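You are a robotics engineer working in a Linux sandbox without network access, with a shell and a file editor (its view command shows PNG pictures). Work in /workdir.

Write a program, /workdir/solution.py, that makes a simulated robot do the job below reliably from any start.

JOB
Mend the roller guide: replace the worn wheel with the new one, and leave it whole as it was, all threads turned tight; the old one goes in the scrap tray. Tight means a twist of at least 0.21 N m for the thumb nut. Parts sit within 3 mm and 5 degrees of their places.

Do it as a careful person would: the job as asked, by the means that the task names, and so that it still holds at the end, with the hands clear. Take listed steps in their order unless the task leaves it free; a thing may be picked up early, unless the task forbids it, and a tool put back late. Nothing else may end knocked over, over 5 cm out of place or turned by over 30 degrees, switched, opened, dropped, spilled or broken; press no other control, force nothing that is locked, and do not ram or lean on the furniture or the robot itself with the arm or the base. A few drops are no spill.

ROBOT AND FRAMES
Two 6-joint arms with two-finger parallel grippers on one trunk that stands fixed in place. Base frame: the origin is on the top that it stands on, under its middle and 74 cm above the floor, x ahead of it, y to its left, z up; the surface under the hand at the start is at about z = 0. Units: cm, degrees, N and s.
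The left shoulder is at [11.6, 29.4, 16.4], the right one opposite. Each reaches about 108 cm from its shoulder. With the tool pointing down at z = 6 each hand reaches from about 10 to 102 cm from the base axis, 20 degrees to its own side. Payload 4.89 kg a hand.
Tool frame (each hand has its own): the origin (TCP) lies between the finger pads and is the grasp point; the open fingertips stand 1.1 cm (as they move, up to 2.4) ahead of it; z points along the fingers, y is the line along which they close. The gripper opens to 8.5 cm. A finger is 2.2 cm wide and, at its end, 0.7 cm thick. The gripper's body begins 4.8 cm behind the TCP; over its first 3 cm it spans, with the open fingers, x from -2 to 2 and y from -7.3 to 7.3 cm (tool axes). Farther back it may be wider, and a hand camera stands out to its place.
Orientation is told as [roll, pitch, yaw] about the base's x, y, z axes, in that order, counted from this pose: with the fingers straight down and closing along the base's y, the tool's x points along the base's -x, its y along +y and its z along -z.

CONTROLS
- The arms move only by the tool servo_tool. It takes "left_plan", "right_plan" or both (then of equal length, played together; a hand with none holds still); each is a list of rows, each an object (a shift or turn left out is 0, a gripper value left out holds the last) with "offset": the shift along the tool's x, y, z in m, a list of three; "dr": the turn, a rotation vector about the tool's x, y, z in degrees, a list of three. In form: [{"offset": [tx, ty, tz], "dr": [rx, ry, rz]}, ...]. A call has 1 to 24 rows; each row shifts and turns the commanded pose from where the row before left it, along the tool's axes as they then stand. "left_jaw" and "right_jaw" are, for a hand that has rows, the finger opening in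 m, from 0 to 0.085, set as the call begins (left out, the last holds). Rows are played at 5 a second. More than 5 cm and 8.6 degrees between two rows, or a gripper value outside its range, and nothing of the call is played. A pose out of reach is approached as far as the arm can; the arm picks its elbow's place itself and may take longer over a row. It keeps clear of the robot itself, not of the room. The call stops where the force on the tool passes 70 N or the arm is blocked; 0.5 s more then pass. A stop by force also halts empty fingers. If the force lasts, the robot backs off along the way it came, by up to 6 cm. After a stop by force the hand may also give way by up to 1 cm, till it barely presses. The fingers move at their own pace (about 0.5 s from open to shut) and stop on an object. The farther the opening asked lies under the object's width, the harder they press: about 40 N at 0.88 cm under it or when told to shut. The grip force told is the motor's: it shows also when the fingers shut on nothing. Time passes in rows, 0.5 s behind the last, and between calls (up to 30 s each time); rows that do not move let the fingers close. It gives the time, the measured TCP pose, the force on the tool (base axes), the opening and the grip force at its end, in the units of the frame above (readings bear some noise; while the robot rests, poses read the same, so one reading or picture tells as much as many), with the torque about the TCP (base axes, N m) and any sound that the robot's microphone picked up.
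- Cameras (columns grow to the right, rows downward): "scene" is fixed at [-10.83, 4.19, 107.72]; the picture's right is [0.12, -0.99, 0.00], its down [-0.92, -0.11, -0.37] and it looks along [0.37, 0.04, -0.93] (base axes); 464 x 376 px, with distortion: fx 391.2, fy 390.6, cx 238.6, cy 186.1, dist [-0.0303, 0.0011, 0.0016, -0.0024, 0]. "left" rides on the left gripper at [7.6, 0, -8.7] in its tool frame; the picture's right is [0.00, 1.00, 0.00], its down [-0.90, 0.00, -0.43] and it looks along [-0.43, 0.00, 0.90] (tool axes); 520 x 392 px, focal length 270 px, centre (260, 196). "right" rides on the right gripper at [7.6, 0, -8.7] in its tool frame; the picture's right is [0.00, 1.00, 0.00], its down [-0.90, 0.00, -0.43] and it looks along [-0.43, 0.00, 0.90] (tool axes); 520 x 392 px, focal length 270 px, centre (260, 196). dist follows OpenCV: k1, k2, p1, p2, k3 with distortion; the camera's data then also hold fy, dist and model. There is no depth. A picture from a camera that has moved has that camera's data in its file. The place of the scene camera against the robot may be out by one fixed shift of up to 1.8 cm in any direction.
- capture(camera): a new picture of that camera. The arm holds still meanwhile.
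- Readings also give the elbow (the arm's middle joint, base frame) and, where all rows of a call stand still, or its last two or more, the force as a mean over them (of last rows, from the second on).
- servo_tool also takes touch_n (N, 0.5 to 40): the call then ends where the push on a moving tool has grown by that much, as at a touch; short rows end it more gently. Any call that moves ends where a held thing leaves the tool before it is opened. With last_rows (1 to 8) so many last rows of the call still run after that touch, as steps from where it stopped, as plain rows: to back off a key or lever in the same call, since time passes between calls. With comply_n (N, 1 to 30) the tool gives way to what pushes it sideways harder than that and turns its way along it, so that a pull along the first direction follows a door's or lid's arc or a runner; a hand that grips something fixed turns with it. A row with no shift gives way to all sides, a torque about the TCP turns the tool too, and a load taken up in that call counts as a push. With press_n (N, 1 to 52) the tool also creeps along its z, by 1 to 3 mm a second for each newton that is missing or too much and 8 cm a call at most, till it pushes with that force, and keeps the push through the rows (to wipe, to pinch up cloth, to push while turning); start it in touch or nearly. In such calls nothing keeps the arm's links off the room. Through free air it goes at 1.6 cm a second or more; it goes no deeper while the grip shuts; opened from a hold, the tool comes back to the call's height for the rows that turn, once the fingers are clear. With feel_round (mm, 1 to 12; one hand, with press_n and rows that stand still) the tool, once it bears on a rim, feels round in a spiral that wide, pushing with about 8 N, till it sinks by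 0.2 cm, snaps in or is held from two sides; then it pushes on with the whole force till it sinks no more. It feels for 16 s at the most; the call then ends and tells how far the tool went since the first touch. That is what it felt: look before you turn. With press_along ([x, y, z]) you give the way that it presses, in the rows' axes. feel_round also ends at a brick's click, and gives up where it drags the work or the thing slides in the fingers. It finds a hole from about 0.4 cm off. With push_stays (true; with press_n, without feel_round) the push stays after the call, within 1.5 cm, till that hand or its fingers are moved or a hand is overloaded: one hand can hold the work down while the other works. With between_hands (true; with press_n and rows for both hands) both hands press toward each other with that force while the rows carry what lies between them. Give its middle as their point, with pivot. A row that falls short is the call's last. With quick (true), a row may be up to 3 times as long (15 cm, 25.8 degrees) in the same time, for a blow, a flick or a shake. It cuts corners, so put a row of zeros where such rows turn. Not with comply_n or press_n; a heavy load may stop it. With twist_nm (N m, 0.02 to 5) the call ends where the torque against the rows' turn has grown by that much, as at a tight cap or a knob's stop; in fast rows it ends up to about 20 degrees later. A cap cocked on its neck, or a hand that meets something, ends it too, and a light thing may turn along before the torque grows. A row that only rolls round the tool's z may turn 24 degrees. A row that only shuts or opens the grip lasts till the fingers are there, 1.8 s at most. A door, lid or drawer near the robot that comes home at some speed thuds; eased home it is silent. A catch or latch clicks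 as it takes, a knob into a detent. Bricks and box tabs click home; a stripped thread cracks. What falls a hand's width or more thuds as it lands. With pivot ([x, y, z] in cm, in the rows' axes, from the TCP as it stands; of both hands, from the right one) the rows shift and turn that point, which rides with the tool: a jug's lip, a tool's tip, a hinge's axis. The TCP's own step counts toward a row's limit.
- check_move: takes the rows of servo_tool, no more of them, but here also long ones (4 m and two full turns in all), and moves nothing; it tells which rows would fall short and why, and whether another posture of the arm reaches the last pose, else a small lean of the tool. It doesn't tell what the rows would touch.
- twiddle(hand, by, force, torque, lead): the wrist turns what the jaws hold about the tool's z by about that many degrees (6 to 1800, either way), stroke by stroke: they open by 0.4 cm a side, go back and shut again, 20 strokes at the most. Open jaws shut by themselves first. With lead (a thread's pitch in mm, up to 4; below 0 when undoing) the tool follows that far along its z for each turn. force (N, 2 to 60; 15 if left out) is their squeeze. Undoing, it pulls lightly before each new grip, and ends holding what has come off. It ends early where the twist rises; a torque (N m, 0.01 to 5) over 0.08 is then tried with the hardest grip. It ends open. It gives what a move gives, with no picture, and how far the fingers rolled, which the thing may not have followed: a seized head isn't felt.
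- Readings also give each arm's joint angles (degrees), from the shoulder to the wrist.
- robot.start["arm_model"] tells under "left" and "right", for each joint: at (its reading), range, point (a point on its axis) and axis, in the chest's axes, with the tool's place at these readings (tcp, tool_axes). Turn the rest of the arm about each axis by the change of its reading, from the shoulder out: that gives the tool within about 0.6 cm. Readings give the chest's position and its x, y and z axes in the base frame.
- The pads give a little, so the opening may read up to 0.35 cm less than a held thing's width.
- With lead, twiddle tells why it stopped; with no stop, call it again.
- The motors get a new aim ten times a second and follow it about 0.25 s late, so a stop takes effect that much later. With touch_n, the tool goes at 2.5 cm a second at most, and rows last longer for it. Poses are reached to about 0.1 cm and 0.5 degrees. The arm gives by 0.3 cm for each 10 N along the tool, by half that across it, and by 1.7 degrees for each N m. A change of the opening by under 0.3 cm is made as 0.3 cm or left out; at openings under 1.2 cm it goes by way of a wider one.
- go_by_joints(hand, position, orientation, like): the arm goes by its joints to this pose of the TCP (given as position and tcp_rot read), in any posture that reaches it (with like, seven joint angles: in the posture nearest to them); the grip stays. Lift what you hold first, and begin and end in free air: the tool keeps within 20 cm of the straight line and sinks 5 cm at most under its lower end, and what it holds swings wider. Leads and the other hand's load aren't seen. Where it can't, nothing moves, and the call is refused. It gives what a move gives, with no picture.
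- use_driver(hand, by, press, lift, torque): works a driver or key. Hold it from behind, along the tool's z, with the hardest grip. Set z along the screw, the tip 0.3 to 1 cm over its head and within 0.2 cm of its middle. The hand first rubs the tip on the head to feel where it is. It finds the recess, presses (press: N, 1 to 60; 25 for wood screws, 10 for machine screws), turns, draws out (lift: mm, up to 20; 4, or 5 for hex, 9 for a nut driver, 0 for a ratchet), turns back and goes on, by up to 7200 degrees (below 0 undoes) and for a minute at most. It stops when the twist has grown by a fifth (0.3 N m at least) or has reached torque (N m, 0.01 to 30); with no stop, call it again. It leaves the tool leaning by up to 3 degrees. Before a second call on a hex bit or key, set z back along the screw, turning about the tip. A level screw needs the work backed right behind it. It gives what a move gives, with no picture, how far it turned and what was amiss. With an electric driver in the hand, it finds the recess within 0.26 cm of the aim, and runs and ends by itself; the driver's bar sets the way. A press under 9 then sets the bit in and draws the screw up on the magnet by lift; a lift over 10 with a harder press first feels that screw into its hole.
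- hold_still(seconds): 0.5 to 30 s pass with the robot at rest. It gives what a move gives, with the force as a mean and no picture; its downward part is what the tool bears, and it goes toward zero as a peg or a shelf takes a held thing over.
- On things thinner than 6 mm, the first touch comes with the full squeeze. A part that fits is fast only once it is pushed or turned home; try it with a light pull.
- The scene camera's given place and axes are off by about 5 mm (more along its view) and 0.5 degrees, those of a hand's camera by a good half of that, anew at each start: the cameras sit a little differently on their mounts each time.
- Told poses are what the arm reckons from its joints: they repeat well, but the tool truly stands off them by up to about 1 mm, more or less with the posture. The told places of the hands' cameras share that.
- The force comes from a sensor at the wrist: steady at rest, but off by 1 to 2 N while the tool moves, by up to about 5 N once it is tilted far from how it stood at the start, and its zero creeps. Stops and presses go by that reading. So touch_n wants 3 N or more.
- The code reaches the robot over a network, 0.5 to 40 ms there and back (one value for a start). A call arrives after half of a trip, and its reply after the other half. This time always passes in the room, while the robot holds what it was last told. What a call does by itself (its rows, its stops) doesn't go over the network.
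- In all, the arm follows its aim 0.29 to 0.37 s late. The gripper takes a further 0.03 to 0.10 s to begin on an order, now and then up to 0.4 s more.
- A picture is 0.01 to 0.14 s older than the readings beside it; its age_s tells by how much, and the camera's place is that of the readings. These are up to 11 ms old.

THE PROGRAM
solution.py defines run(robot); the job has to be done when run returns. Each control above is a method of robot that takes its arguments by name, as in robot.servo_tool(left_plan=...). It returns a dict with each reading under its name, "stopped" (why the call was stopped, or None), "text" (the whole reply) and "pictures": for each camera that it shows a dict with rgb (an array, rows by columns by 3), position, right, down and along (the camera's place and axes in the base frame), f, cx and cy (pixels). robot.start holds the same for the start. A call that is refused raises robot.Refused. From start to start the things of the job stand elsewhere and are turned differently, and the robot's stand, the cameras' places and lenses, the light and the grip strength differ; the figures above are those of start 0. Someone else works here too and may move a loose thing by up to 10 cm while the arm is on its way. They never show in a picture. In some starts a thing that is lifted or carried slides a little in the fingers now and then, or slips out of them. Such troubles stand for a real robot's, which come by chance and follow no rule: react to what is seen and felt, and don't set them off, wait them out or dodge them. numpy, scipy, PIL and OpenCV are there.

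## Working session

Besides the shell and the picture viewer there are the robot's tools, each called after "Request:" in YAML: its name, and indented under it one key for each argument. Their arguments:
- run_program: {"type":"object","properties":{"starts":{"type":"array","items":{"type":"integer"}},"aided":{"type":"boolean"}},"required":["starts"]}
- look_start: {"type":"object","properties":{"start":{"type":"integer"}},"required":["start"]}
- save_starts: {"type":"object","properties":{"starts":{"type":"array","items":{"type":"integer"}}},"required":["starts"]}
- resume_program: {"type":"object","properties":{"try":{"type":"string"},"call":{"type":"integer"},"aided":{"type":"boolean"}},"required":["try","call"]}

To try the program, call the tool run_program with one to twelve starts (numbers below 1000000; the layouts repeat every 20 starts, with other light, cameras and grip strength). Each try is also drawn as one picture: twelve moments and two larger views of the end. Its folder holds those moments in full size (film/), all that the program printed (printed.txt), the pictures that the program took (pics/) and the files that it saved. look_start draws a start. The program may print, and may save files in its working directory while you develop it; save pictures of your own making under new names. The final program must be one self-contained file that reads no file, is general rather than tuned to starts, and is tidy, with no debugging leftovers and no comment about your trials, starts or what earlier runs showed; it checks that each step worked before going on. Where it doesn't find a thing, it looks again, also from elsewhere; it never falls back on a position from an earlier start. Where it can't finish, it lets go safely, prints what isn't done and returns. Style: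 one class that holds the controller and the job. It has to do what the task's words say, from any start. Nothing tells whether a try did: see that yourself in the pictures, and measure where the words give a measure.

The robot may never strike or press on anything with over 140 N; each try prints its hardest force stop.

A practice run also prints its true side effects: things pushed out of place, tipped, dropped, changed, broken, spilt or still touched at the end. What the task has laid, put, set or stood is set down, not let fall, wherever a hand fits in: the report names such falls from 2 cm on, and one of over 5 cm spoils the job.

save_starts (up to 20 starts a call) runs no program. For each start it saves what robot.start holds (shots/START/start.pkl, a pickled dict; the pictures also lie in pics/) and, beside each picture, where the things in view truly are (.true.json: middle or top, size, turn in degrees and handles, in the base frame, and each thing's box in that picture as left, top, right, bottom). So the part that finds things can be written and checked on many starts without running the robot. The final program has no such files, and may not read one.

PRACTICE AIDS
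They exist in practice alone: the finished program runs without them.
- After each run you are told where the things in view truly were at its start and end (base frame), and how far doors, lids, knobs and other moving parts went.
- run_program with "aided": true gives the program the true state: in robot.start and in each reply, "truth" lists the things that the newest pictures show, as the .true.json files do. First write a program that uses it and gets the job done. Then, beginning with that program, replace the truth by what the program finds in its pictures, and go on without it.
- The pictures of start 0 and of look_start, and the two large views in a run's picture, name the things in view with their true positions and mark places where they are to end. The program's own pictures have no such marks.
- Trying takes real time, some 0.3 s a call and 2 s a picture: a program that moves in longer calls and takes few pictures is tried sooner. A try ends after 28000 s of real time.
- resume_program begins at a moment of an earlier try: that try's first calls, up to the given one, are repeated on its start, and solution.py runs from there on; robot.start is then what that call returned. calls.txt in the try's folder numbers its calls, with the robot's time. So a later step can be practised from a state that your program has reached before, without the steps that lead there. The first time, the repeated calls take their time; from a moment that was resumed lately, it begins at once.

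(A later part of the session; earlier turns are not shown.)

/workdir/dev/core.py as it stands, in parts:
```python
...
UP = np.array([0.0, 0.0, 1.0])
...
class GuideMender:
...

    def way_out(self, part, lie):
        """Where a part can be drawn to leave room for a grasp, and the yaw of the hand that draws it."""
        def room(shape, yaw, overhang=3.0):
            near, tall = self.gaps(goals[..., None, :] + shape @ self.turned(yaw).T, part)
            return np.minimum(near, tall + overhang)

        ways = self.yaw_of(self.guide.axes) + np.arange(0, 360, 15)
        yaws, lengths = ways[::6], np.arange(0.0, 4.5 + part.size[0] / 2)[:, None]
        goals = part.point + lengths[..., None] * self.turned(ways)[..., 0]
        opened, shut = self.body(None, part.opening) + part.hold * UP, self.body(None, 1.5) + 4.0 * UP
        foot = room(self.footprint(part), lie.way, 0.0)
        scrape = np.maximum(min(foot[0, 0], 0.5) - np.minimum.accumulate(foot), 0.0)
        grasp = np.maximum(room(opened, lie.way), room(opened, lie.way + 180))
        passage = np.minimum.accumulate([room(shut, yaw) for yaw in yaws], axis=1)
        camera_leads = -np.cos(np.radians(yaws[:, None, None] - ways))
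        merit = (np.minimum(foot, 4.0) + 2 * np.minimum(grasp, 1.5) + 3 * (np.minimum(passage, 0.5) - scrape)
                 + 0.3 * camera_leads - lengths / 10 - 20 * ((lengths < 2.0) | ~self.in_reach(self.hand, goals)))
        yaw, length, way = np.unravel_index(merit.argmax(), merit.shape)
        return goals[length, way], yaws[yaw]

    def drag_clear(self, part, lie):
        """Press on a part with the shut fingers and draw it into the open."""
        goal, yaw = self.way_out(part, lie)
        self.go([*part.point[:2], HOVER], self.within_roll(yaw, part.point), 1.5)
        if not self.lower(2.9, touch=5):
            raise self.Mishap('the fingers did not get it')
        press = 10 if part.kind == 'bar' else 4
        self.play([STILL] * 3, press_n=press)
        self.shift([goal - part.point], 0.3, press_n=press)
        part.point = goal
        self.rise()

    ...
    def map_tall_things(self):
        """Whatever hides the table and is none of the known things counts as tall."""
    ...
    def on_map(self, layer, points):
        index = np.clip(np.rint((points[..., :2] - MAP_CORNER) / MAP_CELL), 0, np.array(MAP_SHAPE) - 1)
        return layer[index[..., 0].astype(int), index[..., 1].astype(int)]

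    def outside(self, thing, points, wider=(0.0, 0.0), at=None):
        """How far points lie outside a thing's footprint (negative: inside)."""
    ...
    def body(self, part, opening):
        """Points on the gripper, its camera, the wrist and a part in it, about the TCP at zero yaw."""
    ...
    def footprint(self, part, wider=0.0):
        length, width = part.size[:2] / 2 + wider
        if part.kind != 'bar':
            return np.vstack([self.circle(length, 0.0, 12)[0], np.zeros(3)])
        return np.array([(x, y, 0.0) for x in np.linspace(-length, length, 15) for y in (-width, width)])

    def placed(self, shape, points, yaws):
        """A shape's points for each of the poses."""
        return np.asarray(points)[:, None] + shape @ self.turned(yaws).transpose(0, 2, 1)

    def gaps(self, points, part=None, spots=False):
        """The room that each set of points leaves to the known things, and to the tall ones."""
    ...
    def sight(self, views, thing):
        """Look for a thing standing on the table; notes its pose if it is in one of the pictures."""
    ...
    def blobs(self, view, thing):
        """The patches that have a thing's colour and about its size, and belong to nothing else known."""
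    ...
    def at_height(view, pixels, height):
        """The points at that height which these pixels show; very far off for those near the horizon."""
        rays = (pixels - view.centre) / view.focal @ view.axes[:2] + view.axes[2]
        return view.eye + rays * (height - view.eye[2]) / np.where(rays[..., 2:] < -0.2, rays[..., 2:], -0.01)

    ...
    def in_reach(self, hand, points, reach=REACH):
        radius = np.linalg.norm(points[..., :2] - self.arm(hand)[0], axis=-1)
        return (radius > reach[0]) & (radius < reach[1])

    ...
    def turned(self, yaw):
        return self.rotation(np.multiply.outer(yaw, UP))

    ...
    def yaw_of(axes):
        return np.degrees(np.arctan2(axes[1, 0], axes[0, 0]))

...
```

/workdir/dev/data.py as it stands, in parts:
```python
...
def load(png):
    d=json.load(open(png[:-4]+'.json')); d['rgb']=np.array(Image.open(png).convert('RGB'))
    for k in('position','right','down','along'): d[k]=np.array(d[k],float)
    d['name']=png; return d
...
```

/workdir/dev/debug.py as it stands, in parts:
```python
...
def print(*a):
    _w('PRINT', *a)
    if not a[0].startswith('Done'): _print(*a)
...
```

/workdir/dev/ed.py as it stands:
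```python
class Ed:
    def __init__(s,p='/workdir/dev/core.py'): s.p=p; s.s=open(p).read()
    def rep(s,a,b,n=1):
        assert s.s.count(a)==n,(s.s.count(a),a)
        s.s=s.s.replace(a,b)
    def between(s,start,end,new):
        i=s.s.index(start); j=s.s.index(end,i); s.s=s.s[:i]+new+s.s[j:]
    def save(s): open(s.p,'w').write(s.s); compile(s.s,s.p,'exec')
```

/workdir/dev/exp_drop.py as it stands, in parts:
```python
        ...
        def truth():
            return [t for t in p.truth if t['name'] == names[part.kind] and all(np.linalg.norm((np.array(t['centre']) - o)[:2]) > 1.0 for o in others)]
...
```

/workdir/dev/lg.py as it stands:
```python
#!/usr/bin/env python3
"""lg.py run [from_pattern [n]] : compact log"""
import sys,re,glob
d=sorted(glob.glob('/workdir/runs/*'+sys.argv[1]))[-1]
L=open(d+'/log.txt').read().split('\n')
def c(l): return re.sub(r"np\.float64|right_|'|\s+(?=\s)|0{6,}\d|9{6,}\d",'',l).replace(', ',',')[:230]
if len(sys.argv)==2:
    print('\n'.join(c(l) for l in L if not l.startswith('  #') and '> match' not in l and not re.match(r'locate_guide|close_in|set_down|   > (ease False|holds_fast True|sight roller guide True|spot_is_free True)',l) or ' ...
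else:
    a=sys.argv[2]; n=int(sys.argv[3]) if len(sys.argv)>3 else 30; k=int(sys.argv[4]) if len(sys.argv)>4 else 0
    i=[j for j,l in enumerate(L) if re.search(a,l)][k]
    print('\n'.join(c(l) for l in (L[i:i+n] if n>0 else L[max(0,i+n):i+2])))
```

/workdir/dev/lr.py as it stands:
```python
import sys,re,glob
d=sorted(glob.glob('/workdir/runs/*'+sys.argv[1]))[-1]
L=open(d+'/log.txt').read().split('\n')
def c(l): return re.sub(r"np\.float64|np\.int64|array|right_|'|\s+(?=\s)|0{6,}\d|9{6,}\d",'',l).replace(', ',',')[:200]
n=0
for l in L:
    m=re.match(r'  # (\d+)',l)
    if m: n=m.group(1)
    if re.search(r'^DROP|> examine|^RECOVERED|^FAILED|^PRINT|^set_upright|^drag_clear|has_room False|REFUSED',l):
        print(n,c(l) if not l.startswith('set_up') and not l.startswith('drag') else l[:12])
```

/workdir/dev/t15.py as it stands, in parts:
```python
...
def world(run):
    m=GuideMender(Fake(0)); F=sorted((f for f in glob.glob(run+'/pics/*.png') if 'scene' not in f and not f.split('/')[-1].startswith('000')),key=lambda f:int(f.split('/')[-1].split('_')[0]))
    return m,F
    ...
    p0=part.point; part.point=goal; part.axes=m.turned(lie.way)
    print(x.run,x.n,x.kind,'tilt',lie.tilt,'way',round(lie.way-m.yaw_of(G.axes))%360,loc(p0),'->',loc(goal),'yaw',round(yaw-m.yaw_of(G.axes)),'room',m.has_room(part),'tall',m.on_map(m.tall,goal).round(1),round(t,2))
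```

View /workdir/dev/m.png

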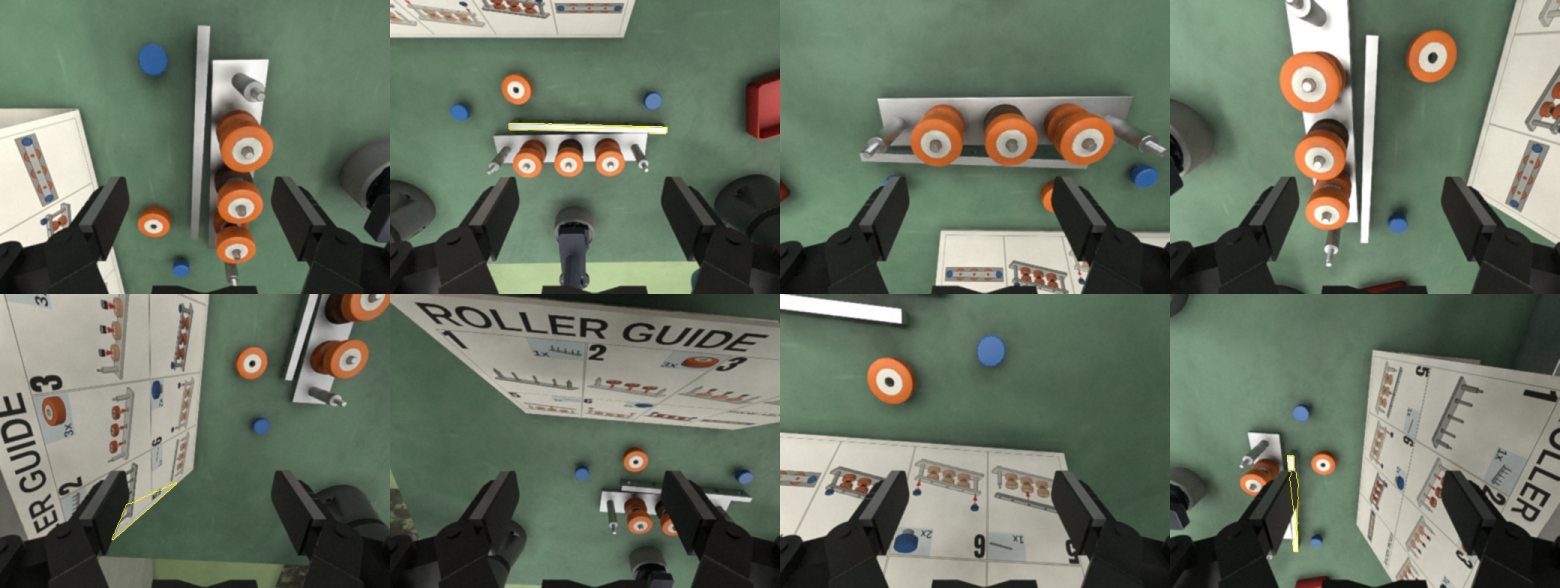

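```bash
cd /workdir/dev; python - <<'E'
from ed import Ed
e=Ed()
e.between('    def way_out(self, part, lie):','    def drag_clear(self, part, lie):','''    def way_out(self, part, lie):
        """Where a part can be drawn to leave room for a grasp, and the yaw of the hand that draws it."""
        def room(opening, height, yaw):
            hands = goals[..., None, :] + self.body(None, opening) @ self.turned(yaw).T + height * UP
            near, tall = self.gaps(hands, part)
            return np.minimum(near, tall + 3.0)

        ways = self.yaw_of(self.guide.axes) + np.arange(0, 360, 15)
        yaws, lengths = ways[::6], np.arange(0.0, 4.5 + part.size[0] / 2)[:, None]
        goals = part.point + lengths[..., None] * self.turned(ways)[..., 0]
        feet = goals[..., None, :] + self.footprint(part) @ self.turned(lie.way).T
        free = np.minimum.reduce([*self.gaps(feet, part), self.outside(self.tray, feet).min(axis=-1)])
        scrape = np.maximum(min(free[0, 0], 0.5) - np.minimum.accumulate(free), 0.0)
        grasp = np.maximum(*(room(part.opening, part.hold, lie.way + turn) for turn in (0, 180)))
        passage = np.minimum.accumulate([room(1.5, 4.0, yaw) for yaw in yaws], axis=1)
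        camera_leads = -np.cos(np.radians(yaws[:, None, None] - ways))
        merit = (np.minimum(free, 4.0) + 2 * np.minimum(grasp, 1.5) + 3 * (np.minimum(passage, 0.5) - scrape)
                 + 0.3 * camera_leads - lengths / 10 - 20 * ((lengths < 2.0) | ~self.in_reach(self.hand, goals)))
        yaw, length, way = np.unravel_index(merit.argmax(), merit.shape)
        return goals[length, way], yaws[yaw]

''')
e.rep("for y in (-width, width)])","for y in (-width, 0.0, width)])")
e.save()
s=open('t15.py').read()
s=s.replace("round(t,2))","'free',np.minimum.reduce([*m.gaps(m.placed(m.footprint(part),np.linspace(p0,goal,12),[lie.way]*12),part),m.outside(m.tray,m.placed(m.footprint(part),np.linspace(p0,goal,12),[lie.way]*12)).min(-1)]).min().round(1))")
open('t15.py','w').write(s)
E
python t15.py 020 022 023 025 026 027 | grep -v 'no lie' | sed 's/_start/ /; s/room //' | grep -v '023 137 [23]' | awk '$NF<0.3 || /False/ || /^027/ || / 152 / || /022 110/'
```

```text
020 62 390 wheel tilt 0 way 270 [2.5 5. ] -> [7.4 9.9] yaw 270 True tall 17.8 free -0.8
020 62 417 wheel tilt 0 way 270 [2.6 5.3] -> [ 7.5 10.3] yaw 270 True tall 17.4 free -0.5
020 62 444 wheel tilt 0 way 270 [2.7 5.7] -> [ 7.7 10.7] yaw 270 True tall 17.4 free -0.1
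020 65 593 worn wheel tilt 53 way 340 [5.4 9.7] -> [ 9.  13.2] yaw 270 True tall 13.1 free 0.1
020 71 415 bar tilt 0 way 359 [0.8 4.4] -> [ 0.8 12.4] yaw 270 True tall 12.6 free -0.4
022 110 350 bar tilt 0 way 13 [13.2 -6. ] -> [20.  -7.9] yaw 90 True tall 10.7 free 1.0
022 110 382 bar tilt 0 way 14 [ 14.4 -10.6] -> [25.  -7.8] yaw 90 True tall 12.2 free -1.0
022 110 413 bar tilt 0 way 15 [13.3 -6. ] -> [25.3 -6. ] yaw 90 True tall 13.7 free 0.9
022 110 570 wheel tilt 53 way 100 [-1.7  6.4] -> [-5.9 10.6] yaw 270 True tall 9.3 free 0.6
022 110 809 bar tilt 0 way 13 [12.5 -9. ] -> [26.5 -9. ] yaw 90 True tall 11.0 free 1.0
022 110 839 bar tilt 0 way 14 [11.7 -5.6] -> [27.7 -5.6] yaw 90 True tall 14.7 free 0.0
022 110 870 bar tilt 0 way 14 [ 12.9 -10.3] -> [22.6 -7.7] yaw 90 True tall 11.7 free -1.0
022 110 938 bar tilt 0 way 16 [11.9 -5.7] -> [25.9 -5.7] yaw 90 True tall 14.4 free 0.1
022 110 969 bar tilt 0 way 14 [ 13.2 -10.4] -> [22.9 -7.8] yaw 90 True tall 11.8 free -1.1
022 110 1000 bar tilt 0 way 15 [12.1 -5.8] -> [26.1 -5.8] yaw 90 True tall 13.9 free 0.4
022 112 353 spacer tilt 0 way 270 [5.8 4.4] -> [8.3 8.7] yaw 270 True tall 8.6 free 0.1
022 114 456 wheel tilt 0 way 270 [11.   5.5] -> [11.   8.5] yaw 270 True tall 14.2 free -0.3
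022 115 246 bar tilt 0 way 0 [ 0.5 -4.7] -> [  0.5 -12.7] yaw 90 True tall 12.0 free 0.1
022 118 119 nut tilt 180 way 271 [-14.1  -2.8] -> [-18.4  -7.1] yaw 90 True tall 12.6 free -1.7
022 118 147 nut tilt 180 way 271 [-14.1  -2.9] -> [-19.3  -5.9] yaw 90 True tall 13.4 free -1.7
023 133 526 wheel tilt 0 way 270 [ 5.6 -5.9] -> [ 5.6 -9.9] yaw 90 True tall 9.7 free 0.1
026 152 186 bar tilt 0 way 2 [ 1.4 -5.9] -> [ -9.9 -17.2] yaw 90 True tall 5.4 free -2.2
026 152 215 bar tilt 0 way 3 [-2.6 -5.8] -> [ -9.1 -17. ] yaw 90 True tall 4.9 free -1.4
026 152 409 bar tilt 0 way 17 [ -5.9 -10.2] -> [-13.7 -18. ] yaw 90 True tall 7.3 free -0.2
026 153 182 bar tilt 0 way 359 [1.9 5. ] -> [ 1.9 12. ] yaw 270 True tall 9.1 free 0.1
026 156 319 bar tilt 0 way 5 [-0.1  6.4] -> [ 2.5 16.1] yaw 270 True tall 9.0 free -1.2
026 156 391 bar tilt 0 way 2 [3.1 7.1] -> [ 5.2 14.9] yaw 270 True tall 10.0 free -0.0
026 165 390 bar tilt 0 way 4 [-8.3 -5.6] -> [-21.3  -5.6] yaw 270 True tall 5.8 free -0.2
026 165 422 bar tilt 0 way 3 [-8.6 -5.3] -> [-21.6  -5.3] yaw 270 True tall 5.7 free -0.0
026 165 454 bar tilt 0 way 1 [-8.6 -5. ] -> [-21.6  -5. ] yaw 270 True tall 6.2 free 0.1
026 165 525 bar tilt 0 way 1 [-22.8  -5. ] -> [-34.8  -5. ] yaw 0 True tall 8.1 free 0.1
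026 165 606 bar tilt 0 way 0 [-23.   -4.8] -> [-35.   -4.8] yaw 0 True tall 8.5 free 0.1
027 152 192 bar tilt 0 way 356 [ 0.2 -6. ] -> [-10.4 -16.7] yaw 90 True tall 4.8 free -2.2
027 152 222 bar tilt 0 way 356 [-17.6  -6.1] -> [-27.1 -22.6] yaw 90 True tall 18.0 free -5.5
027 152 840 bar tilt 0 way 357 [-2.1 -4.8] -> [-14.1 -16.8] yaw 90 True tall 6.4 free -1.6
027 152 871 bar tilt 0 way 357 [-17.1 -15.9] -> [-33.5 -20.3] yaw 0 True tall 20.8 free -0.2
027 152 904 bar tilt 0 way 7 [-19.5 -18.2] -> [-17.8 -17.2] yaw 180 True tall 9.8 free 2.5
027 152 933 bar tilt 0 way 7 [-16.8 -18.5] -> [-15.4 -17. ] yaw 180 True tall 7.6 free 2.0
027 152 962 bar tilt 0 way 7 [-15.7 -17.8] -> [-17.6 -17.3] yaw 0 True tall 9.2 free 2.5
027 152 992 bar tilt 0 way 6 [-17.5 -17.6] -> [-15.6 -17. ] yaw 180 True tall 7.6 free 3.0
027 152 1020 bar tilt 0 way 6 [-17.2 -16.2] -> [-15.3 -16.8] yaw 180 True tall 7.9 free 2.6
027 152 1049 bar tilt 0 way 7 [-15.4 -16.6] -> [-13.4 -16.6] yaw 180 True tall 6.3 free 3.3
027 172 249 bar tilt 0 way 2 [-1.9 -5.7] -> [-12.5 -16.3] yaw 90 True tall 5.4 free -1.1
027 185 184 bar tilt 0 way 356 [-7.  -6.4] -> [-19.   -6.4] yaw 270 False tall 5.5 free -1.3
027 185 217 bar tilt 0 way 356 [-18.6  -6.5] -> [-36.6  -6.5] yaw 270 True tall 9.1 free -1.5
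```

```bash
cd /workdir; cp dev/core.py dev/core_v10.py; cat dev/core.py dev/debug.py dev/exp_slip.py > solution.py; python -m py_compile solution.py && echo ok; rm -rf __pycache__
```

```text
ok
```

Request:
run_program:
  starts: [171,174,177,179,182,187,192,196]
  aided: true

```text
start 171: the program ran to its end; ended at 1460 s after 1042 calls; force stops 0; side effects: none; picture: runs/028_start171/film.png
truly, at the start (base frame, cm): wheel middle [31.5, 12.4, 3.0], turned -90.0 degrees; wheel middle [31.5, 12.4, 7.0], turned -90.0 degrees; wheel middle [34.4, 31.1, 1.1], turned 79.0 degrees; wheel middle [31.5, 5.0, 7.0], turned -90.0 degrees; wheel middle [31.5, -2.4, 3.0], turned -90.0 degrees; wheel middle [31.5, -2.4, 7.0], turned -90.0 degrees; tie bar middle [31.5, 5.0, 8.8], turned -90.0 degrees; thumb nut middle [31.5, 18.2, 10.6], turned -90.0 degrees; thumb nut middle [31.5, -8.2, 10.6], turned -90.0 degrees; worn wheel middle [31.5, 5.0, 3.0], turned -90.0 degrees; scrap top [32.0, -20.8, 0.4], turned -97.0 degrees; leaflet middle [62.1, 9.9, 13.3], turned -102.0 degrees; scrap tray middle [32.0, -20.8, 1.8], turned -97.0 degrees; guide base middle [31.5, 5.0, 5.1], turned -90.0 degrees
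truly, at the end (base frame, cm): wheel middle [31.3, 12.4, 3.0], turned -90.0 degrees; wheel middle [31.3, 12.4, 7.0], turned -90.0 degrees; wheel middle [31.3, 5.0, 3.0], turned 128.0 degrees; wheel middle [31.3, 5.0, 7.0], turned -112.0 degrees; wheel middle [31.3, -2.4, 3.0], turned -90.0 degrees; black spacer middle [31.3, -2.4, 5.0], turned -90.0 degrees; wheel middle [31.3, -2.4, 7.0], turned -90.0 degrees; tie bar middle [31.3, 4.9, 8.8], turned -90.0 degrees; thumb nut middle [31.3, 18.2, 10.6], turned -149.0 degrees; thumb nut middle [31.3, -8.2, 10.6], turned -90.0 degrees; worn wheel middle [31.9, -20.6, 1.5], turned -165.0 degrees; scrap top [32.0, -20.8, 0.4], turned -97.0 degrees; guide base middle [31.3, 5.0, 5.1], turned -90.0 degrees; scrap tray middle [32.0, -20.8, 1.8], turned -97.0 degrees; leaflet middle [62.1, 9.9, 13.3], turned -102.0 degrees
With the upper wheel: it has slid in the fingers.
With the thumb nut 1: the fingers did not get it.
With the thumb nut 1: it has slid in the fingers.
The guide is mended.

start 174: the program ran to its end; ended at 1690 s after 1203 calls; force stops 0; side effects: none; picture: runs/028_start174/film.png
truly, at the start (base frame, cm): wheel middle [26.5, 17.4, 3.0], turned -90.0 degrees; wheel middle [26.5, 17.4, 7.0], turned -90.0 degrees; wheel middle [26.5, 10.0, 7.0], turned -90.0 degrees; wheel middle [26.5, 2.6, 3.0], turned -90.0 degrees; wheel middle [26.5, 2.6, 7.0], turned -90.0 degrees; tie bar middle [26.5, 10.0, 8.8], turned -90.0 degrees; thumb nut middle [26.5, 23.2, 10.6], turned -90.0 degrees; thumb nut middle [26.5, -3.2, 10.6], turned -90.0 degrees; worn wheel middle [26.5, 10.0, 3.0], turned -90.0 degrees; scrap top [30.1, -16.0, 0.4], turned -86.0 degrees; leaflet middle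 [54.6, 22.5, 13.3], turned -94.0 degrees; guide base middle [26.5, 10.0, 5.1], turned -90.0 degrees; scrap tray middle [30.1, -16.0, 1.8], turned -86.0 degrees
truly, at the end (base frame, cm): wheel middle [26.5, 17.3, 3.0], turned -90.0 degrees; wheel middle [26.5, 17.3, 7.0], turned -90.0 degrees; wheel middle [26.4, 9.9, 3.0], turned -50.0 degrees; wheel middle [26.4, 9.9, 7.0], turned 178.0 degrees; wheel middle [26.4, 2.5, 3.0], turned -90.0 degrees; wheel middle [26.4, 2.5, 7.0], turned -90.0 degrees; tie bar middle [26.4, 9.9, 8.8], turned -90.0 degrees; thumb nut middle [26.5, 23.1, 10.6], turned 136.0 degrees; thumb nut middle [26.4, -3.3, 10.6], turned 13.0 degrees; worn wheel middle [30.3, -15.9, 1.5], turned 7.0 degrees; scrap top [30.1, -16.0, 0.4], turned -86.0 degrees; guide base middle [26.5, 9.9, 5.1], turned -90.0 degrees; scrap tray middle [30.1, -16.0, 1.8], turned -86.0 degrees; leaflet middle [54.7, 22.5, 13.3], turned -94.0 degrees
With the thumb nut 2: the fingers met something.
With the new wheel: it has slid in the fingers.
The guide is mended.

start 177: the program ran to its end; ended at 1232 s after 868 calls; force stops 0; side effects: none; picture: runs/028_start177/film.png
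truly, at the start (base frame, cm): wheel middle [31.5, 7.4, 3.0], turned -90.0 degrees; black spacer middle [31.5, 7.4, 5.0], turned -90.0 degrees; wheel middle [31.5, 7.4, 7.0], turned -90.0 degrees; wheel middle [30.5, 28.4, 1.1], turned -68.0 degrees; black spacer middle [31.5, 0.0, 5.0], turned -90.0 degrees; wheel middle [31.5, 0.0, 7.0], turned -90.0 degrees; wheel middle [31.5, -7.4, 3.0], turned -90.0 degrees; black spacer middle [31.5, -7.4, 5.0], turned -90.0 degrees; wheel middle [31.5, -7.4, 7.0], turned -90.0 degrees; tie bar middle [31.5, 0.0, 8.8], turned -90.0 degrees; thumb nut middle [31.5, 13.2, 10.6], turned -90.0 degrees; thumb nut middle [31.5, -13.2, 10.6], turned -90.0 degrees; worn wheel middle [31.5, 0.0, 3.0], turned -90.0 degrees; leaflet middle [62.7, 13.3, 13.3], turned -80.0 degrees; tape measure middle [69.0, -52.0, 3.3], turned -70.0 degrees; guide base middle [31.5, 0.0, 5.1], turned -90.0 degrees
truly, at the end (base frame, cm): wheel middle [31.4, 7.3, 3.0], turned -90.0 degrees; wheel middle [31.4, 7.3, 7.0], turned -90.0 degrees; wheel middle [31.4, -0.1, 3.0], turned -124.0 degrees; wheel middle [31.4, -0.1, 7.0], turned 156.0 degrees; wheel middle [31.3, -7.5, 3.0], turned -90.0 degrees; wheel middle [31.3, -7.5, 7.0], turned -90.0 degrees; tie bar middle [31.4, -0.1, 8.8], turned -90.0 degrees; thumb nut middle [31.4, 13.1, 10.6], turned 30.0 degrees; thumb nut middle [31.3, -13.3, 10.6], turned 11.0 degrees; worn wheel middle [25.3, -31.8, 1.5], turned -15.0 degrees; scrap top [25.0, -31.6, 0.4], turned -83.0 degrees; guide base middle [31.4, -0.1, 5.1], turned -90.0 degrees; scrap tray middle [25.0, -31.6, 1.8], turned -83.0 degrees; leaflet middle [62.7, 13.3, 13.3], turned -80.0 degrees
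With the upper wheel: it has slid in the fingers.
The guide is mended.

start 179: the program ran to its end; ended at 1337 s after 918 calls; force stops 0; side effects: none; picture: runs/028_start179/film.png
truly, at the start (base frame, cm): wheel middle [26.5, 7.4, 3.0], turned -90.0 degrees; wheel middle [26.5, 7.4, 7.0], turned -90.0 degrees; wheel middle [28.5, 33.6, 1.1], turned -45.0 degrees; wheel middle [26.5, 0.0, 7.0], turned -90.0 degrees; wheel middle [26.5, -7.4, 3.0], turned -90.0 degrees; black spacer middle [26.5, -7.4, 5.0], turned -90.0 degrees; wheel middle [26.5, -7.4, 7.0], turned -90.0 degrees; tie bar middle [26.5, 0.0, 8.8], turned -90.0 degrees; thumb nut middle [26.5, 13.2, 10.6], turned -90.0 degrees; thumb nut middle [26.5, -13.2, 10.6], turned -90.0 degrees; worn wheel middle [26.5, 0.0, 3.0], turned -90.0 degrees; scrap top [25.1, -34.4, 0.4], turned -90.0 degrees; leaflet middle [56.6, 1.4, 13.3], turned -86.0 degrees; scrap tray middle [25.1, -34.4, 1.8], turned -90.0 degrees; tape measure middle [64.0, -52.0, 3.3], turned -70.0 degrees; guide base middle [26.5, 0.0, 5.1], turned -90.0 degrees
truly, at the end (base frame, cm): wheel middle [26.4, 7.3, 3.0], turned -90.0 degrees; wheel middle [26.4, 7.3, 7.0], turned -90.0 degrees; wheel middle [26.4, -0.1, 3.0], turned 14.0 degrees; wheel middle [26.4, -0.1, 7.0], turned -144.0 degrees; wheel middle [26.3, -7.5, 3.0], turned -90.0 degrees; black spacer middle [26.3, -7.5, 5.0], turned -90.0 degrees; wheel middle [26.3, -7.5, 7.0], turned -90.0 degrees; tie bar middle [26.4, -0.1, 8.8], turned -90.0 degrees; thumb nut middle [26.4, 13.1, 10.6], turned 64.0 degrees; thumb nut middle [26.3, -13.3, 10.6], turned 22.0 degrees; worn wheel middle [25.3, -34.6, 1.5], turned -30.0 degrees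; scrap top [25.1, -34.4, 0.4], turned -90.0 degrees; guide base middle [26.4, -0.1, 5.1], turned -90.0 degrees; leaflet middle [56.6, 1.4, 13.3], turned -86.0 degrees
The guide is mended.

start 182: the program ran to its end; ended at 1374 s after 943 calls; force stops 0; side effects: none; picture: runs/028_start182/film.png
truly, at the start (base frame, cm): wheel middle [31.5, 12.4, 3.0], turned -90.0 degrees; wheel middle [31.5, 12.4, 7.0], turned -90.0 degrees; wheel middle [17.6, 13.4, 1.1], turned 179.0 degrees; wheel middle [31.5, 5.0, 7.0], turned -90.0 degrees; wheel middle [31.5, -2.4, 3.0], turned -90.0 degrees; wheel middle [31.5, -2.4, 7.0], turned -90.0 degrees; tie bar middle [31.5, 5.0, 8.8], turned -90.0 degrees; thumb nut middle [31.5, 18.2, 10.6], turned -90.0 degrees; thumb nut middle [31.5, -8.2, 10.6], turned -90.0 degrees; worn wheel middle [31.5, 5.0, 3.0], turned -90.0 degrees; scrap top [32.8, -23.5, 0.4], turned -122.0 degrees; leaflet middle [62.5, -2.3, 13.3], turned -105.0 degrees; scrap tray middle [32.8, -23.5, 1.8], turned -122.0 degrees; guide base middle [31.5, 5.0, 5.1], turned -90.0 degrees; tape measure middle [69.0, -47.0, 3.3], turned -70.0 degrees
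truly, at the end (base frame, cm): wheel middle [31.4, 12.4, 3.0], turned -90.0 degrees; wheel middle [31.4, 12.4, 7.0], turned -90.0 degrees; wheel middle [31.4, 5.0, 3.0], turned 179.0 degrees; wheel middle [31.4, 5.0, 7.0], turned -30.0 degrees; wheel middle [31.4, -2.4, 3.0], turned -90.0 degrees; wheel middle [31.4, -2.4, 7.0], turned -90.0 degrees; tie bar middle [49.3, 9.4, 0.6], turned -88.0 degrees; thumb nut middle [40.2, 26.4, 1.2], turned -71.0 degrees; thumb nut middle [20.6, -12.5, 1.2], turned -93.0 degrees; worn wheel middle [32.6, -23.0, 1.5], turned -97.0 degrees; scrap top [32.8, -23.5, 0.4], turned -122.0 degrees; guide base middle [31.4, 5.0, 5.1], turned -90.0 degrees; leaflet middle [62.5, -2.3, 13.3], turned -105.0 degrees; scrap tray middle [32.8, -23.5, 1.8], turned -122.0 degrees
With the spacer: the fingers did not get it.
With the tie bar: it is no longer where it was.
With the tie bar: the fingers did not get it.
With the tie bar: the fingers did not get it.
With the tie bar: the fingers did not get it.
With the tie bar: the fingers did not get it.
With the tie bar: the fingers did not get it.
With the tie bar: the fingers did not get it.
Stopped: too many mishaps with the tie bar. Not done: fit the tie bar; fit the thumb nut 2; fit the thumb nut

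start 187: the program ran to its end; ended at 1218 s after 822 calls; force stops 0; side effects: none; picture: runs/028_start187/film.png
truly, at the start (base frame, cm): wheel middle [31.5, 12.4, 3.0], turned -90.0 degrees; wheel middle [31.5, 12.4, 7.0], turned -90.0 degrees; wheel middle [42.5, 22.4, 1.1], turned 74.0 degrees; wheel middle [31.5, 5.0, 7.0], turned -90.0 degrees; wheel middle [31.5, -2.4, 3.0], turned -90.0 degrees; wheel middle [31.5, -2.4, 7.0], turned -90.0 degrees; tie bar middle [31.5, 5.0, 8.8], turned -90.0 degrees; thumb nut middle [31.5, 18.2, 10.6], turned -90.0 degrees; thumb nut middle [31.5, -8.2, 10.6], turned -90.0 degrees; worn wheel middle [31.5, 5.0, 3.0], turned -90.0 degrees; scrap top [33.4, -24.2, 0.4], turned -69.0 degrees; leaflet middle [55.3, -4.2, 13.3], turned -93.0 degrees; scrap tray middle [33.4, -24.2, 1.8], turned -69.0 degrees; guide base middle [31.5, 5.0, 5.1], turned -90.0 degrees
truly, at the end (base frame, cm): wheel middle [31.5, 12.4, 3.0], turned -90.0 degrees; wheel middle [31.5, 12.4, 7.0], turned -90.0 degrees; wheel middle [31.4, 4.9, 3.0], turned -152.0 degrees; wheel middle [31.4, 4.9, 7.0], turned -90.0 degrees; wheel middle [31.3, -2.4, 3.0], turned -91.0 degrees; wheel middle [31.3, -2.4, 7.0], turned -90.0 degrees; tie bar middle [31.4, 4.9, 8.8], turned -90.0 degrees; thumb nut middle [31.5, 18.2, 10.6], turned -22.0 degrees; thumb nut middle [31.3, -8.2, 10.6], turned 119.0 degrees; worn wheel middle [34.2, -24.4, 1.5], turned -85.0 degrees; scrap top [33.4, -24.2, 0.4], turned -69.0 degrees; guide base middle [31.4, 5.0, 5.1], turned -91.0 degrees; leaflet middle [55.9, -4.1, 13.3], turned -92.0 degrees; scrap tray middle [33.4, -24.2, 1.8], turned -69.0 degrees
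With the thumb nut 2: the fingers did not get it.
The guide is mended.

start 192: the program ran to its end; ended at 1109 s after 827 calls; force stops 0; side effects: none; picture: runs/028_start192/film.png
truly, at the start (base frame, cm): wheel middle [21.5, 7.4, 3.0], turned -90.0 degrees; wheel middle [21.5, 7.4, 7.0], turned -90.0 degrees; wheel middle [33.5, 9.1, 1.1], turned -22.0 degrees; wheel middle [21.5, 0.0, 7.0], turned -90.0 degrees; wheel middle [21.5, -7.4, 3.0], turned -90.0 degrees; wheel middle [21.5, -7.4, 7.0], turned -90.0 degrees; tie bar middle [21.5, 0.0, 8.8], turned -90.0 degrees; thumb nut middle [21.5, 13.2, 10.6], turned -90.0 degrees; thumb nut middle [21.5, -13.2, 10.6], turned -90.0 degrees; worn wheel middle [21.5, 0.0, 3.0], turned -90.0 degrees; scrap top [28.8, -30.8, 0.4], turned -78.0 degrees; leaflet middle [51.6, 11.1, 13.3], turned -91.0 degrees; scrap tray middle [28.8, -30.8, 1.8], turned -78.0 degrees; tape measure middle [59.0, -52.0, 3.3], turned -70.0 degrees
truly, at the end (base frame, cm): wheel middle [21.5, 7.4, 3.0], turned -90.0 degrees; wheel middle [21.5, 7.4, 7.0], turned -90.0 degrees; wheel middle [33.6, 9.7, 1.1], turned -25.0 degrees; wheel middle [21.5, 0.0, 7.0], turned -90.0 degrees; wheel middle [21.4, -7.4, 3.0], turned -90.0 degrees; wheel middle [21.4, -7.4, 7.0], turned -90.0 degrees; tie bar middle [31.2, -7.7, 1.4], turned -88.0 degrees; thumb nut middle [29.5, 20.4, 1.2], turned -75.0 degrees; thumb nut middle [34.4, -13.0, 1.2], turned -14.0 degrees; worn wheel middle [21.5, 0.0, 3.0], turned -90.0 degrees; guide base middle [21.5, 0.0, 5.1], turned -90.0 degrees; leaflet middle [51.6, 11.1, 13.3], turned -91.0 degrees
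With the tie bar: the fingers did not get it.
With the tie bar: the fingers did not get it.
With the tie bar: the fingers did not get it.
With the tie bar: the fingers did not get it.
With the tie bar: the fingers did not get it.
With the tie bar: the fingers did not get it.
Stopped: too many mishaps with the tie bar. Not done: take off the tie bar; take off the upper wheel; take off

start 196: the program ran to its end; ended at 1190 s after 766 calls; force stops 0; side effects: none; picture: runs/028_start196/film.png
truly, at the start (base frame, cm): wheel middle [31.5, 2.4, 3.0], turned -90.0 degrees; black spacer middle [31.5, 2.4, 5.0], turned -90.0 degrees; wheel middle [31.5, 2.4, 7.0], turned -90.0 degrees; wheel middle [24.7, 17.0, 1.1], turned -94.0 degrees; black spacer middle [31.5, -5.0, 5.0], turned -90.0 degrees; wheel middle [31.5, -5.0, 7.0], turned -90.0 degrees; wheel middle [31.5, -12.4, 3.0], turned -90.0 degrees; wheel middle [31.5, -12.4, 7.0], turned -90.0 degrees; tie bar middle [31.5, -5.0, 8.8], turned -90.0 degrees; thumb nut middle [31.5, 8.2, 10.6], turned -90.0 degrees; thumb nut middle [31.5, -18.2, 10.6], turned -90.0 degrees; worn wheel middle [31.5, -5.0, 3.0], turned -90.0 degrees; scrap top [30.8, -33.4, 0.4], turned -65.0 degrees; leaflet middle [59.2, -11.3, 13.3], turned -80.0 degrees; scrap tray middle [30.8, -33.4, 1.8], turned -65.0 degrees; tape measure middle [69.0, -57.0, 3.3], turned -70.0 degrees
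truly, at the end (base frame, cm): wheel middle [31.4, 2.4, 3.0], turned -90.0 degrees; black spacer middle [31.4, 2.4, 5.0], turned -90.0 degrees; wheel middle [31.4, 2.4, 7.0], turned -90.0 degrees; wheel middle [31.4, -4.9, 3.0], turned 39.0 degrees; black spacer middle [31.4, -5.0, 5.0], turned -92.0 degrees; wheel middle [31.4, -5.0, 7.0], turned -111.0 degrees; wheel middle [31.3, -12.4, 3.0], turned -90.0 degrees; wheel middle [31.4, -12.4, 7.0], turned -90.0 degrees; tie bar middle [31.4, -5.0, 8.8], turned -90.0 degrees; thumb nut middle [31.4, 8.2, 10.6], turned 31.0 degrees; thumb nut middle [31.4, -18.2, 10.6], turned -18.0 degrees; worn wheel middle [31.2, -33.6, 1.5], turned 0.0 degrees; scrap top [30.8, -33.4, 0.4], turned -65.0 degrees; guide base middle [31.4, -5.0, 5.1], turned -90.0 degrees; leaflet middle [59.2, -11.3, 13.3], turned -80.0 degrees; scrap tray middle [30.8, -33.4, 1.8], turned -65.0 degrees
With the upper wheel: it has slid in the fingers.
The guide is mended.
```

```bash
cd /workdir; python dev/lr.py 028_start192 | grep -v 'slipped\|Done' | cut -c1-150 | head -14; python dev/lr.py 028_start182 | grep -v 'slipped' | cut -c1-150 | tail -32 | head -24;  python dev/lg.py 028_start182 'no longer where' -14 | cut -c1-170; grep 'choose_spot tie' runs/028_start182/log.txt; python dev/lg.py 028_start182 'no longer where' 70 | grep -v '^ #.* r \|check' | cut -c1-170
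```

```text
92 DROP thumb nut 1 [ 34.15 -12.98 24.24]
119  > examine thumb nut 1 [ 34.46 -12.87 0. ] (([ 34.42,-12.98,1.89]),0,0,4) TRUE [([34.4,-13.0,1.2],0,-14.0)]
190 DROP tie bar [31.82 -8.03 10.32]
218  > examine tie bar [31.27 -6.88 0. ] None TRUE [([31.2,-7.7,1.4],90,-88.0)]
262  > examine tie bar [41.96 2.32 0. ] None TRUE []
287 PRINT With the tie bar: the fingers did not get it.
313  > examine tie bar [31.49 -5.58 0. ] None TRUE [([31.2,-7.7,1.4],90,-88.0)]
334  > examine tie bar [30.99 -8.36 0. ] None TRUE [([31.2,-7.7,1.4],90,-88.0)]
371  > examine tie bar [41.97 1.65 0. ] None TRUE []
396 PRINT With the tie bar: the fingers did not get it.
422  > examine tie bar [31.43 -5.54 0. ] None TRUE [([31.2,-7.7,1.4],90,-88.0)]
443  > examine tie bar [30.93 -8.39 0. ] None TRUE [([31.2,-7.7,1.4],90,-88.0)]
478 PRINT With the tie bar: the fingers did not get it.
504  > examine tie bar [31.39 -5.57 0. ] None TRUE [([31.2,-7.7,1.4],90,-88.0)]
88 DROP thumb nut 1 [31.35 -8.25 17.5 ]
116 PRINT Done: take off the thumb nut 1.
174 PRINT Done: take off the thumb nut 2.
197 PRINT Done: take off the tie bar.
221 PRINT Done: take off the upper wheel.
240 PRINT Done: take off the spacer.
255 DROP worn wheel [33.2 -1.53 17.46]
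282  > examine worn wheel [39.64 0.84 0. ] (([40.09,1.19,0.55]),53,210,4) TRUE [([39.7,0.9,1.1],0,156.0)]
282 set_upright 
319  > examine worn wheel [28.51 35.65 0. ] (([28.1 ,35.75,0.67]),53,180,4) TRUE [([27.9,35.8,1.1],0,127.0)]
319 set_upright 
365  > examine worn wheel [ 9.49 -16.48 0. ] (([ 9.59,-15.73,1.1 ]),0,0,4) TRUE [([9.6,-16.4,1.1],0,179.0)]
406 PRINT Done: put the worn wheel in the tray.
439 PRINT Done: fit the new wheel.
457 DROP spacer [27.52 2.83 17.42]
472 PRINT With the spacer: the fingers did not get it.
498  > examine spacer [21.33 2.99 0. ] (([21.63,2.87,1.19]),0,0,4) TRUE [([21.8,2.9,0.9],0,-91.0)]
530 PRINT Done: fit the spacer.
545 DROP upper wheel [21.47 4.76 15.69]
572  > examine upper wheel [20.76 4.39 0. ] (([20.81,4.19,1.71]),0,0,4) TRUE [([21.0,4.3,1.1],0,-90.0)]
600 PRINT Done: fit the upper wheel.
608 PRINT With the tie bar: it is no longer where it was.
664 PRINT With the tie bar: the fingers did not get it.
720 PRINT With the tie bar: the fingers did not get it.
 # 602 899.4 r 1 [31.21,4.89,21.0] [-0.1,0.4,-0.2] F [-0.4,0.2,0.2] T [-0.04,-0.04,0.02] w 7.0 0.0 
 # 603 900.3 r 1 [31.21,4.89,21.0] [-0.1,0.4,-0.2] F [-0.29,0.06,0.14] T [-0.01,-0.04,0.01] w 7.0 0.1 
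 # 604 capture
 > match roller guide [31.22 4.95 0. ] [ 0. 0. 90.12] 0.64
 > match roller guide [31.22 4.96 0. ] [ 0. 0. 90.12] 0.64
 > sight roller guide True [31.22 4.95 0. ] 90.12
pick_up tie bar right 
 # 605 check every row is in reach
 > grasp_yaw 90.1
 # 606 903.5 r 12 {jaw: 0.05} [44.62,5.53,9.68] [0.1,-0.1,90.5] F [-0.6,0.3,1.0] T [-0.05,-0.07,0.01] w 5.0 0.0 
 # 607 904.3 r 1 [44.61,5.52,9.69] [0.0,-0.1,90.3] F [-0.52,0.3,0.98] T [-0.05,-0.04,0.01] w 5.0 0.0 
 # 608 capture
 > match tie bar [44.55 5.43 0. ] [ 0. 0. 90.1] 0.0
 > sight tie bar False [44.55 5.43 0. ] 90.1
PRINT With the tie bar: it is no longer where it was.
back_off 
   > choose_spot tie bar (array([44.5,  5.5,  0. ]), np.float64(90.05934311493989))
   > choose_spot tie bar (array([44.5,  5.5,  0. ]), np.float64(90.17848493816678))
PRINT With the tie bar: it is no longer where it was.
back_off 
fit tie bar 
locate_guide 
 # 613 capture
 > match roller guide [31.15 4.87 0. ] [ 0. 0. 90.04] 0.67
 > match roller guide [31.15 4.87 0. ] [ 0. 0. 90.04] 0.67
 > sight roller guide True [31.15 4.87 0. ] 90.04
 # 617 capture
 # 621 capture
 # 625 capture
 # 629 capture
 # 632 capture
 # 635 capture
 # 639 capture
 # 642 capture
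 # 645 capture
 # 648 capture
locate_guide 
 # 652 capture
 > match roller guide [ 47.21 -15.72 0. ] [ 0. 0. 143.78] 0.17
 > match roller guide [31.24 4.92 0. ] [ 0. 0. 90.09] 0.65
 > match roller guide [31.24 4.92 0. ] [ 0. 0. 90.09] 0.65
 > sight roller guide True [31.24 4.92 0. ] 90.09
locate_guide 
 # 655 capture
 > match roller guide [ 47.3 -15.75 0. ] [ 0. 0. 143.65] 0.17
 > match roller guide [31.22 4.95 0. ] [ 0. 0. 90.11] 0.65
 > match roller guide [31.22 4.95 0. ] [ 0. 0. 90.11] 0.65
 > sight roller guide True [31.22 4.95 0. ] 90.11
slide_off tie bar 
close_in tie bar [31.22 4.95 8.2 ] 90.10597619119285 3.0 
```

```bash
cd /workdir/dev; cat > t18.py <<'E'
from t15 import *
def state(run,n):
    run='/workdir/runs/'+run
    T=pickle.load(open(run+'/truth.pkl','rb')); E=pickle.load(open(run+'/exam.pkl','rb'))
    m,F=world(run); wanted=[m.guide,m.tray,m.new]; k=0
    for f in F:
        d=load(f); v=see(m,d)
        if d['position'][2]>38: wanted=[t for t in wanted if not m.sight([v],t)]
        else:
            k+=1
            if k==6: break
    m.map_tall_things(); m.mount=T[-1][4]
    return m,{t[0]:f for t,f in zip(T,F)}
if __name__=='__main__':
    m,F=state('028_start182',0); ims=[]
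    m.bar.mounted=False; m.bar.lost=True
    for n in (608,617,621,625,629,632,635,639):
        v=see(m,load(F[n])); im=v.rgb.astype(np.uint8).copy()
        t=m.on_map(m.tall,m.at_height(v,np.indices((520,392)).T,0.72))<=0
        im[t]=im[t]*[1,.6,.6]
        for b in m.blobs(v,m.bar): cv2.polylines(im,[np.int32(b.outline)],True,(255,255,0),1); print(n,b.point,b.length,b.yaw)
        ims.append(cv2.resize(im,None,fx=.75,fy=.75,interpolation=cv2.INTER_AREA))
    Image.fromarray(np.vstack([np.hstack(ims[:4]),np.hstack(ims[4:])])).save('m.png')
E
python t18.py
```

```text
(no output)
```

View /workdir/dev/m.png

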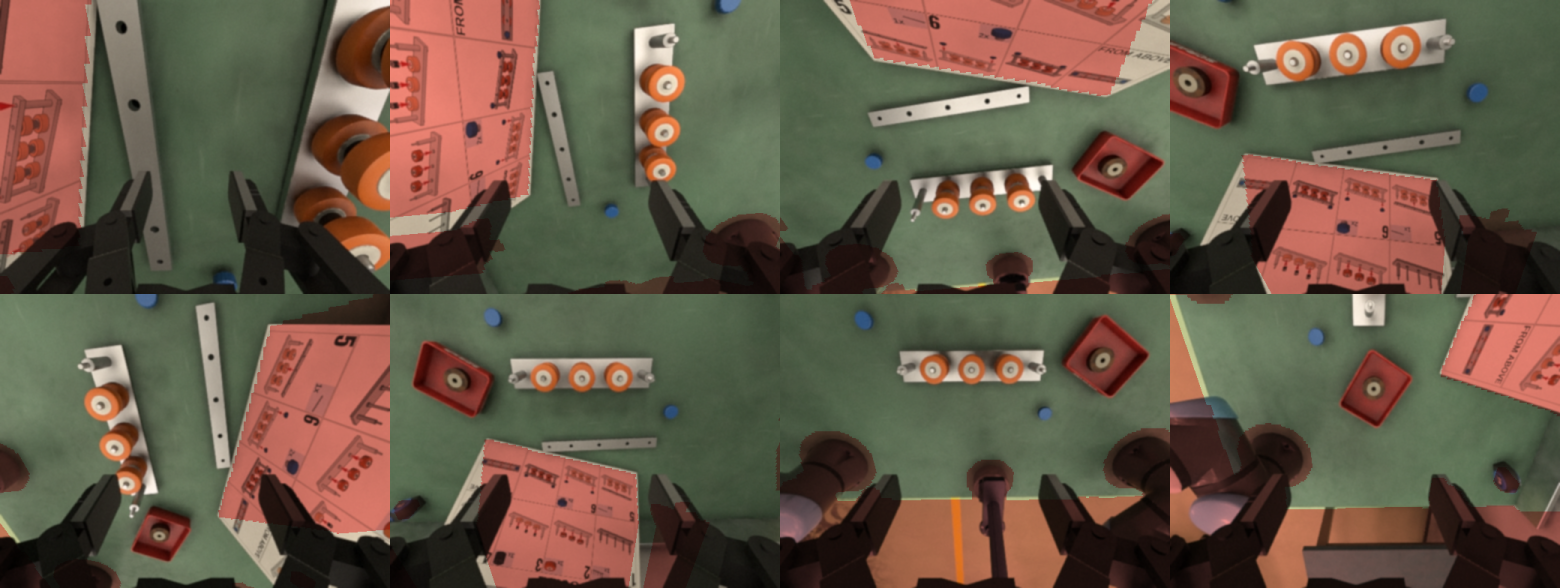

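```bash
cd /workdir; ls dev | head -100; wc -l dev/core.py; diff dev/core.py dev/core_v10.py && echo same; cp dev/core.py solution.py; grep -n "self.tall" dev/core.py
```

```text
all0.png
all1.png
core.py
core_v0.py
core_v1.py
core_v10.py
core_v2.py
core_v3.py
core_v4.py
core_v5.py
core_v6.py
core_v7.py
core_v8.py
core_v9.py
data.py
debug.py
drops.py
ed.py
exp_bar.py
exp_drop.py
exp_park.py
exp_reach.py
exp_rec.py
exp_slip.py
lf.py
lg.py
lib0.py
lie.py
lr.py
m.png
m2.png
mk.sh
mont.py
off.py
s0.png
st.py
t1.py
t10.py
t11.py
t12.py
t13.py
t14.py
t15.py
t16.py
t17.py
t18.py
t2.py
t3.py
t4.py
t5.py
t6.py
t7.py
t8.py
t9.py
tr.py
vis.py
1300 dev/core.py
same
56:        self.tall = None                                           # distance to tall things
337:                if (self.on_map(self.tall, blob.point) > -1.0 and 0.0 < blob.point[0] < AHEAD + 15.0
618:        self.tall = MAP_CELL * (cv2.distanceTransform(1 - blocked, cv2.DIST_L2, 5)
675:        if self.tall is not None:
676:            tall = np.maximum(tall, self.on_map(self.tall, points))
685:        return np.where(wrist[..., 0] > 20.0, self.on_map(self.tall, wrist), 20.0).min(axis=-1)
870:            mask &= self.on_map(self.tall, self.at_height(view, np.indices(mask.T.shape).T, height)) > 0.0
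```

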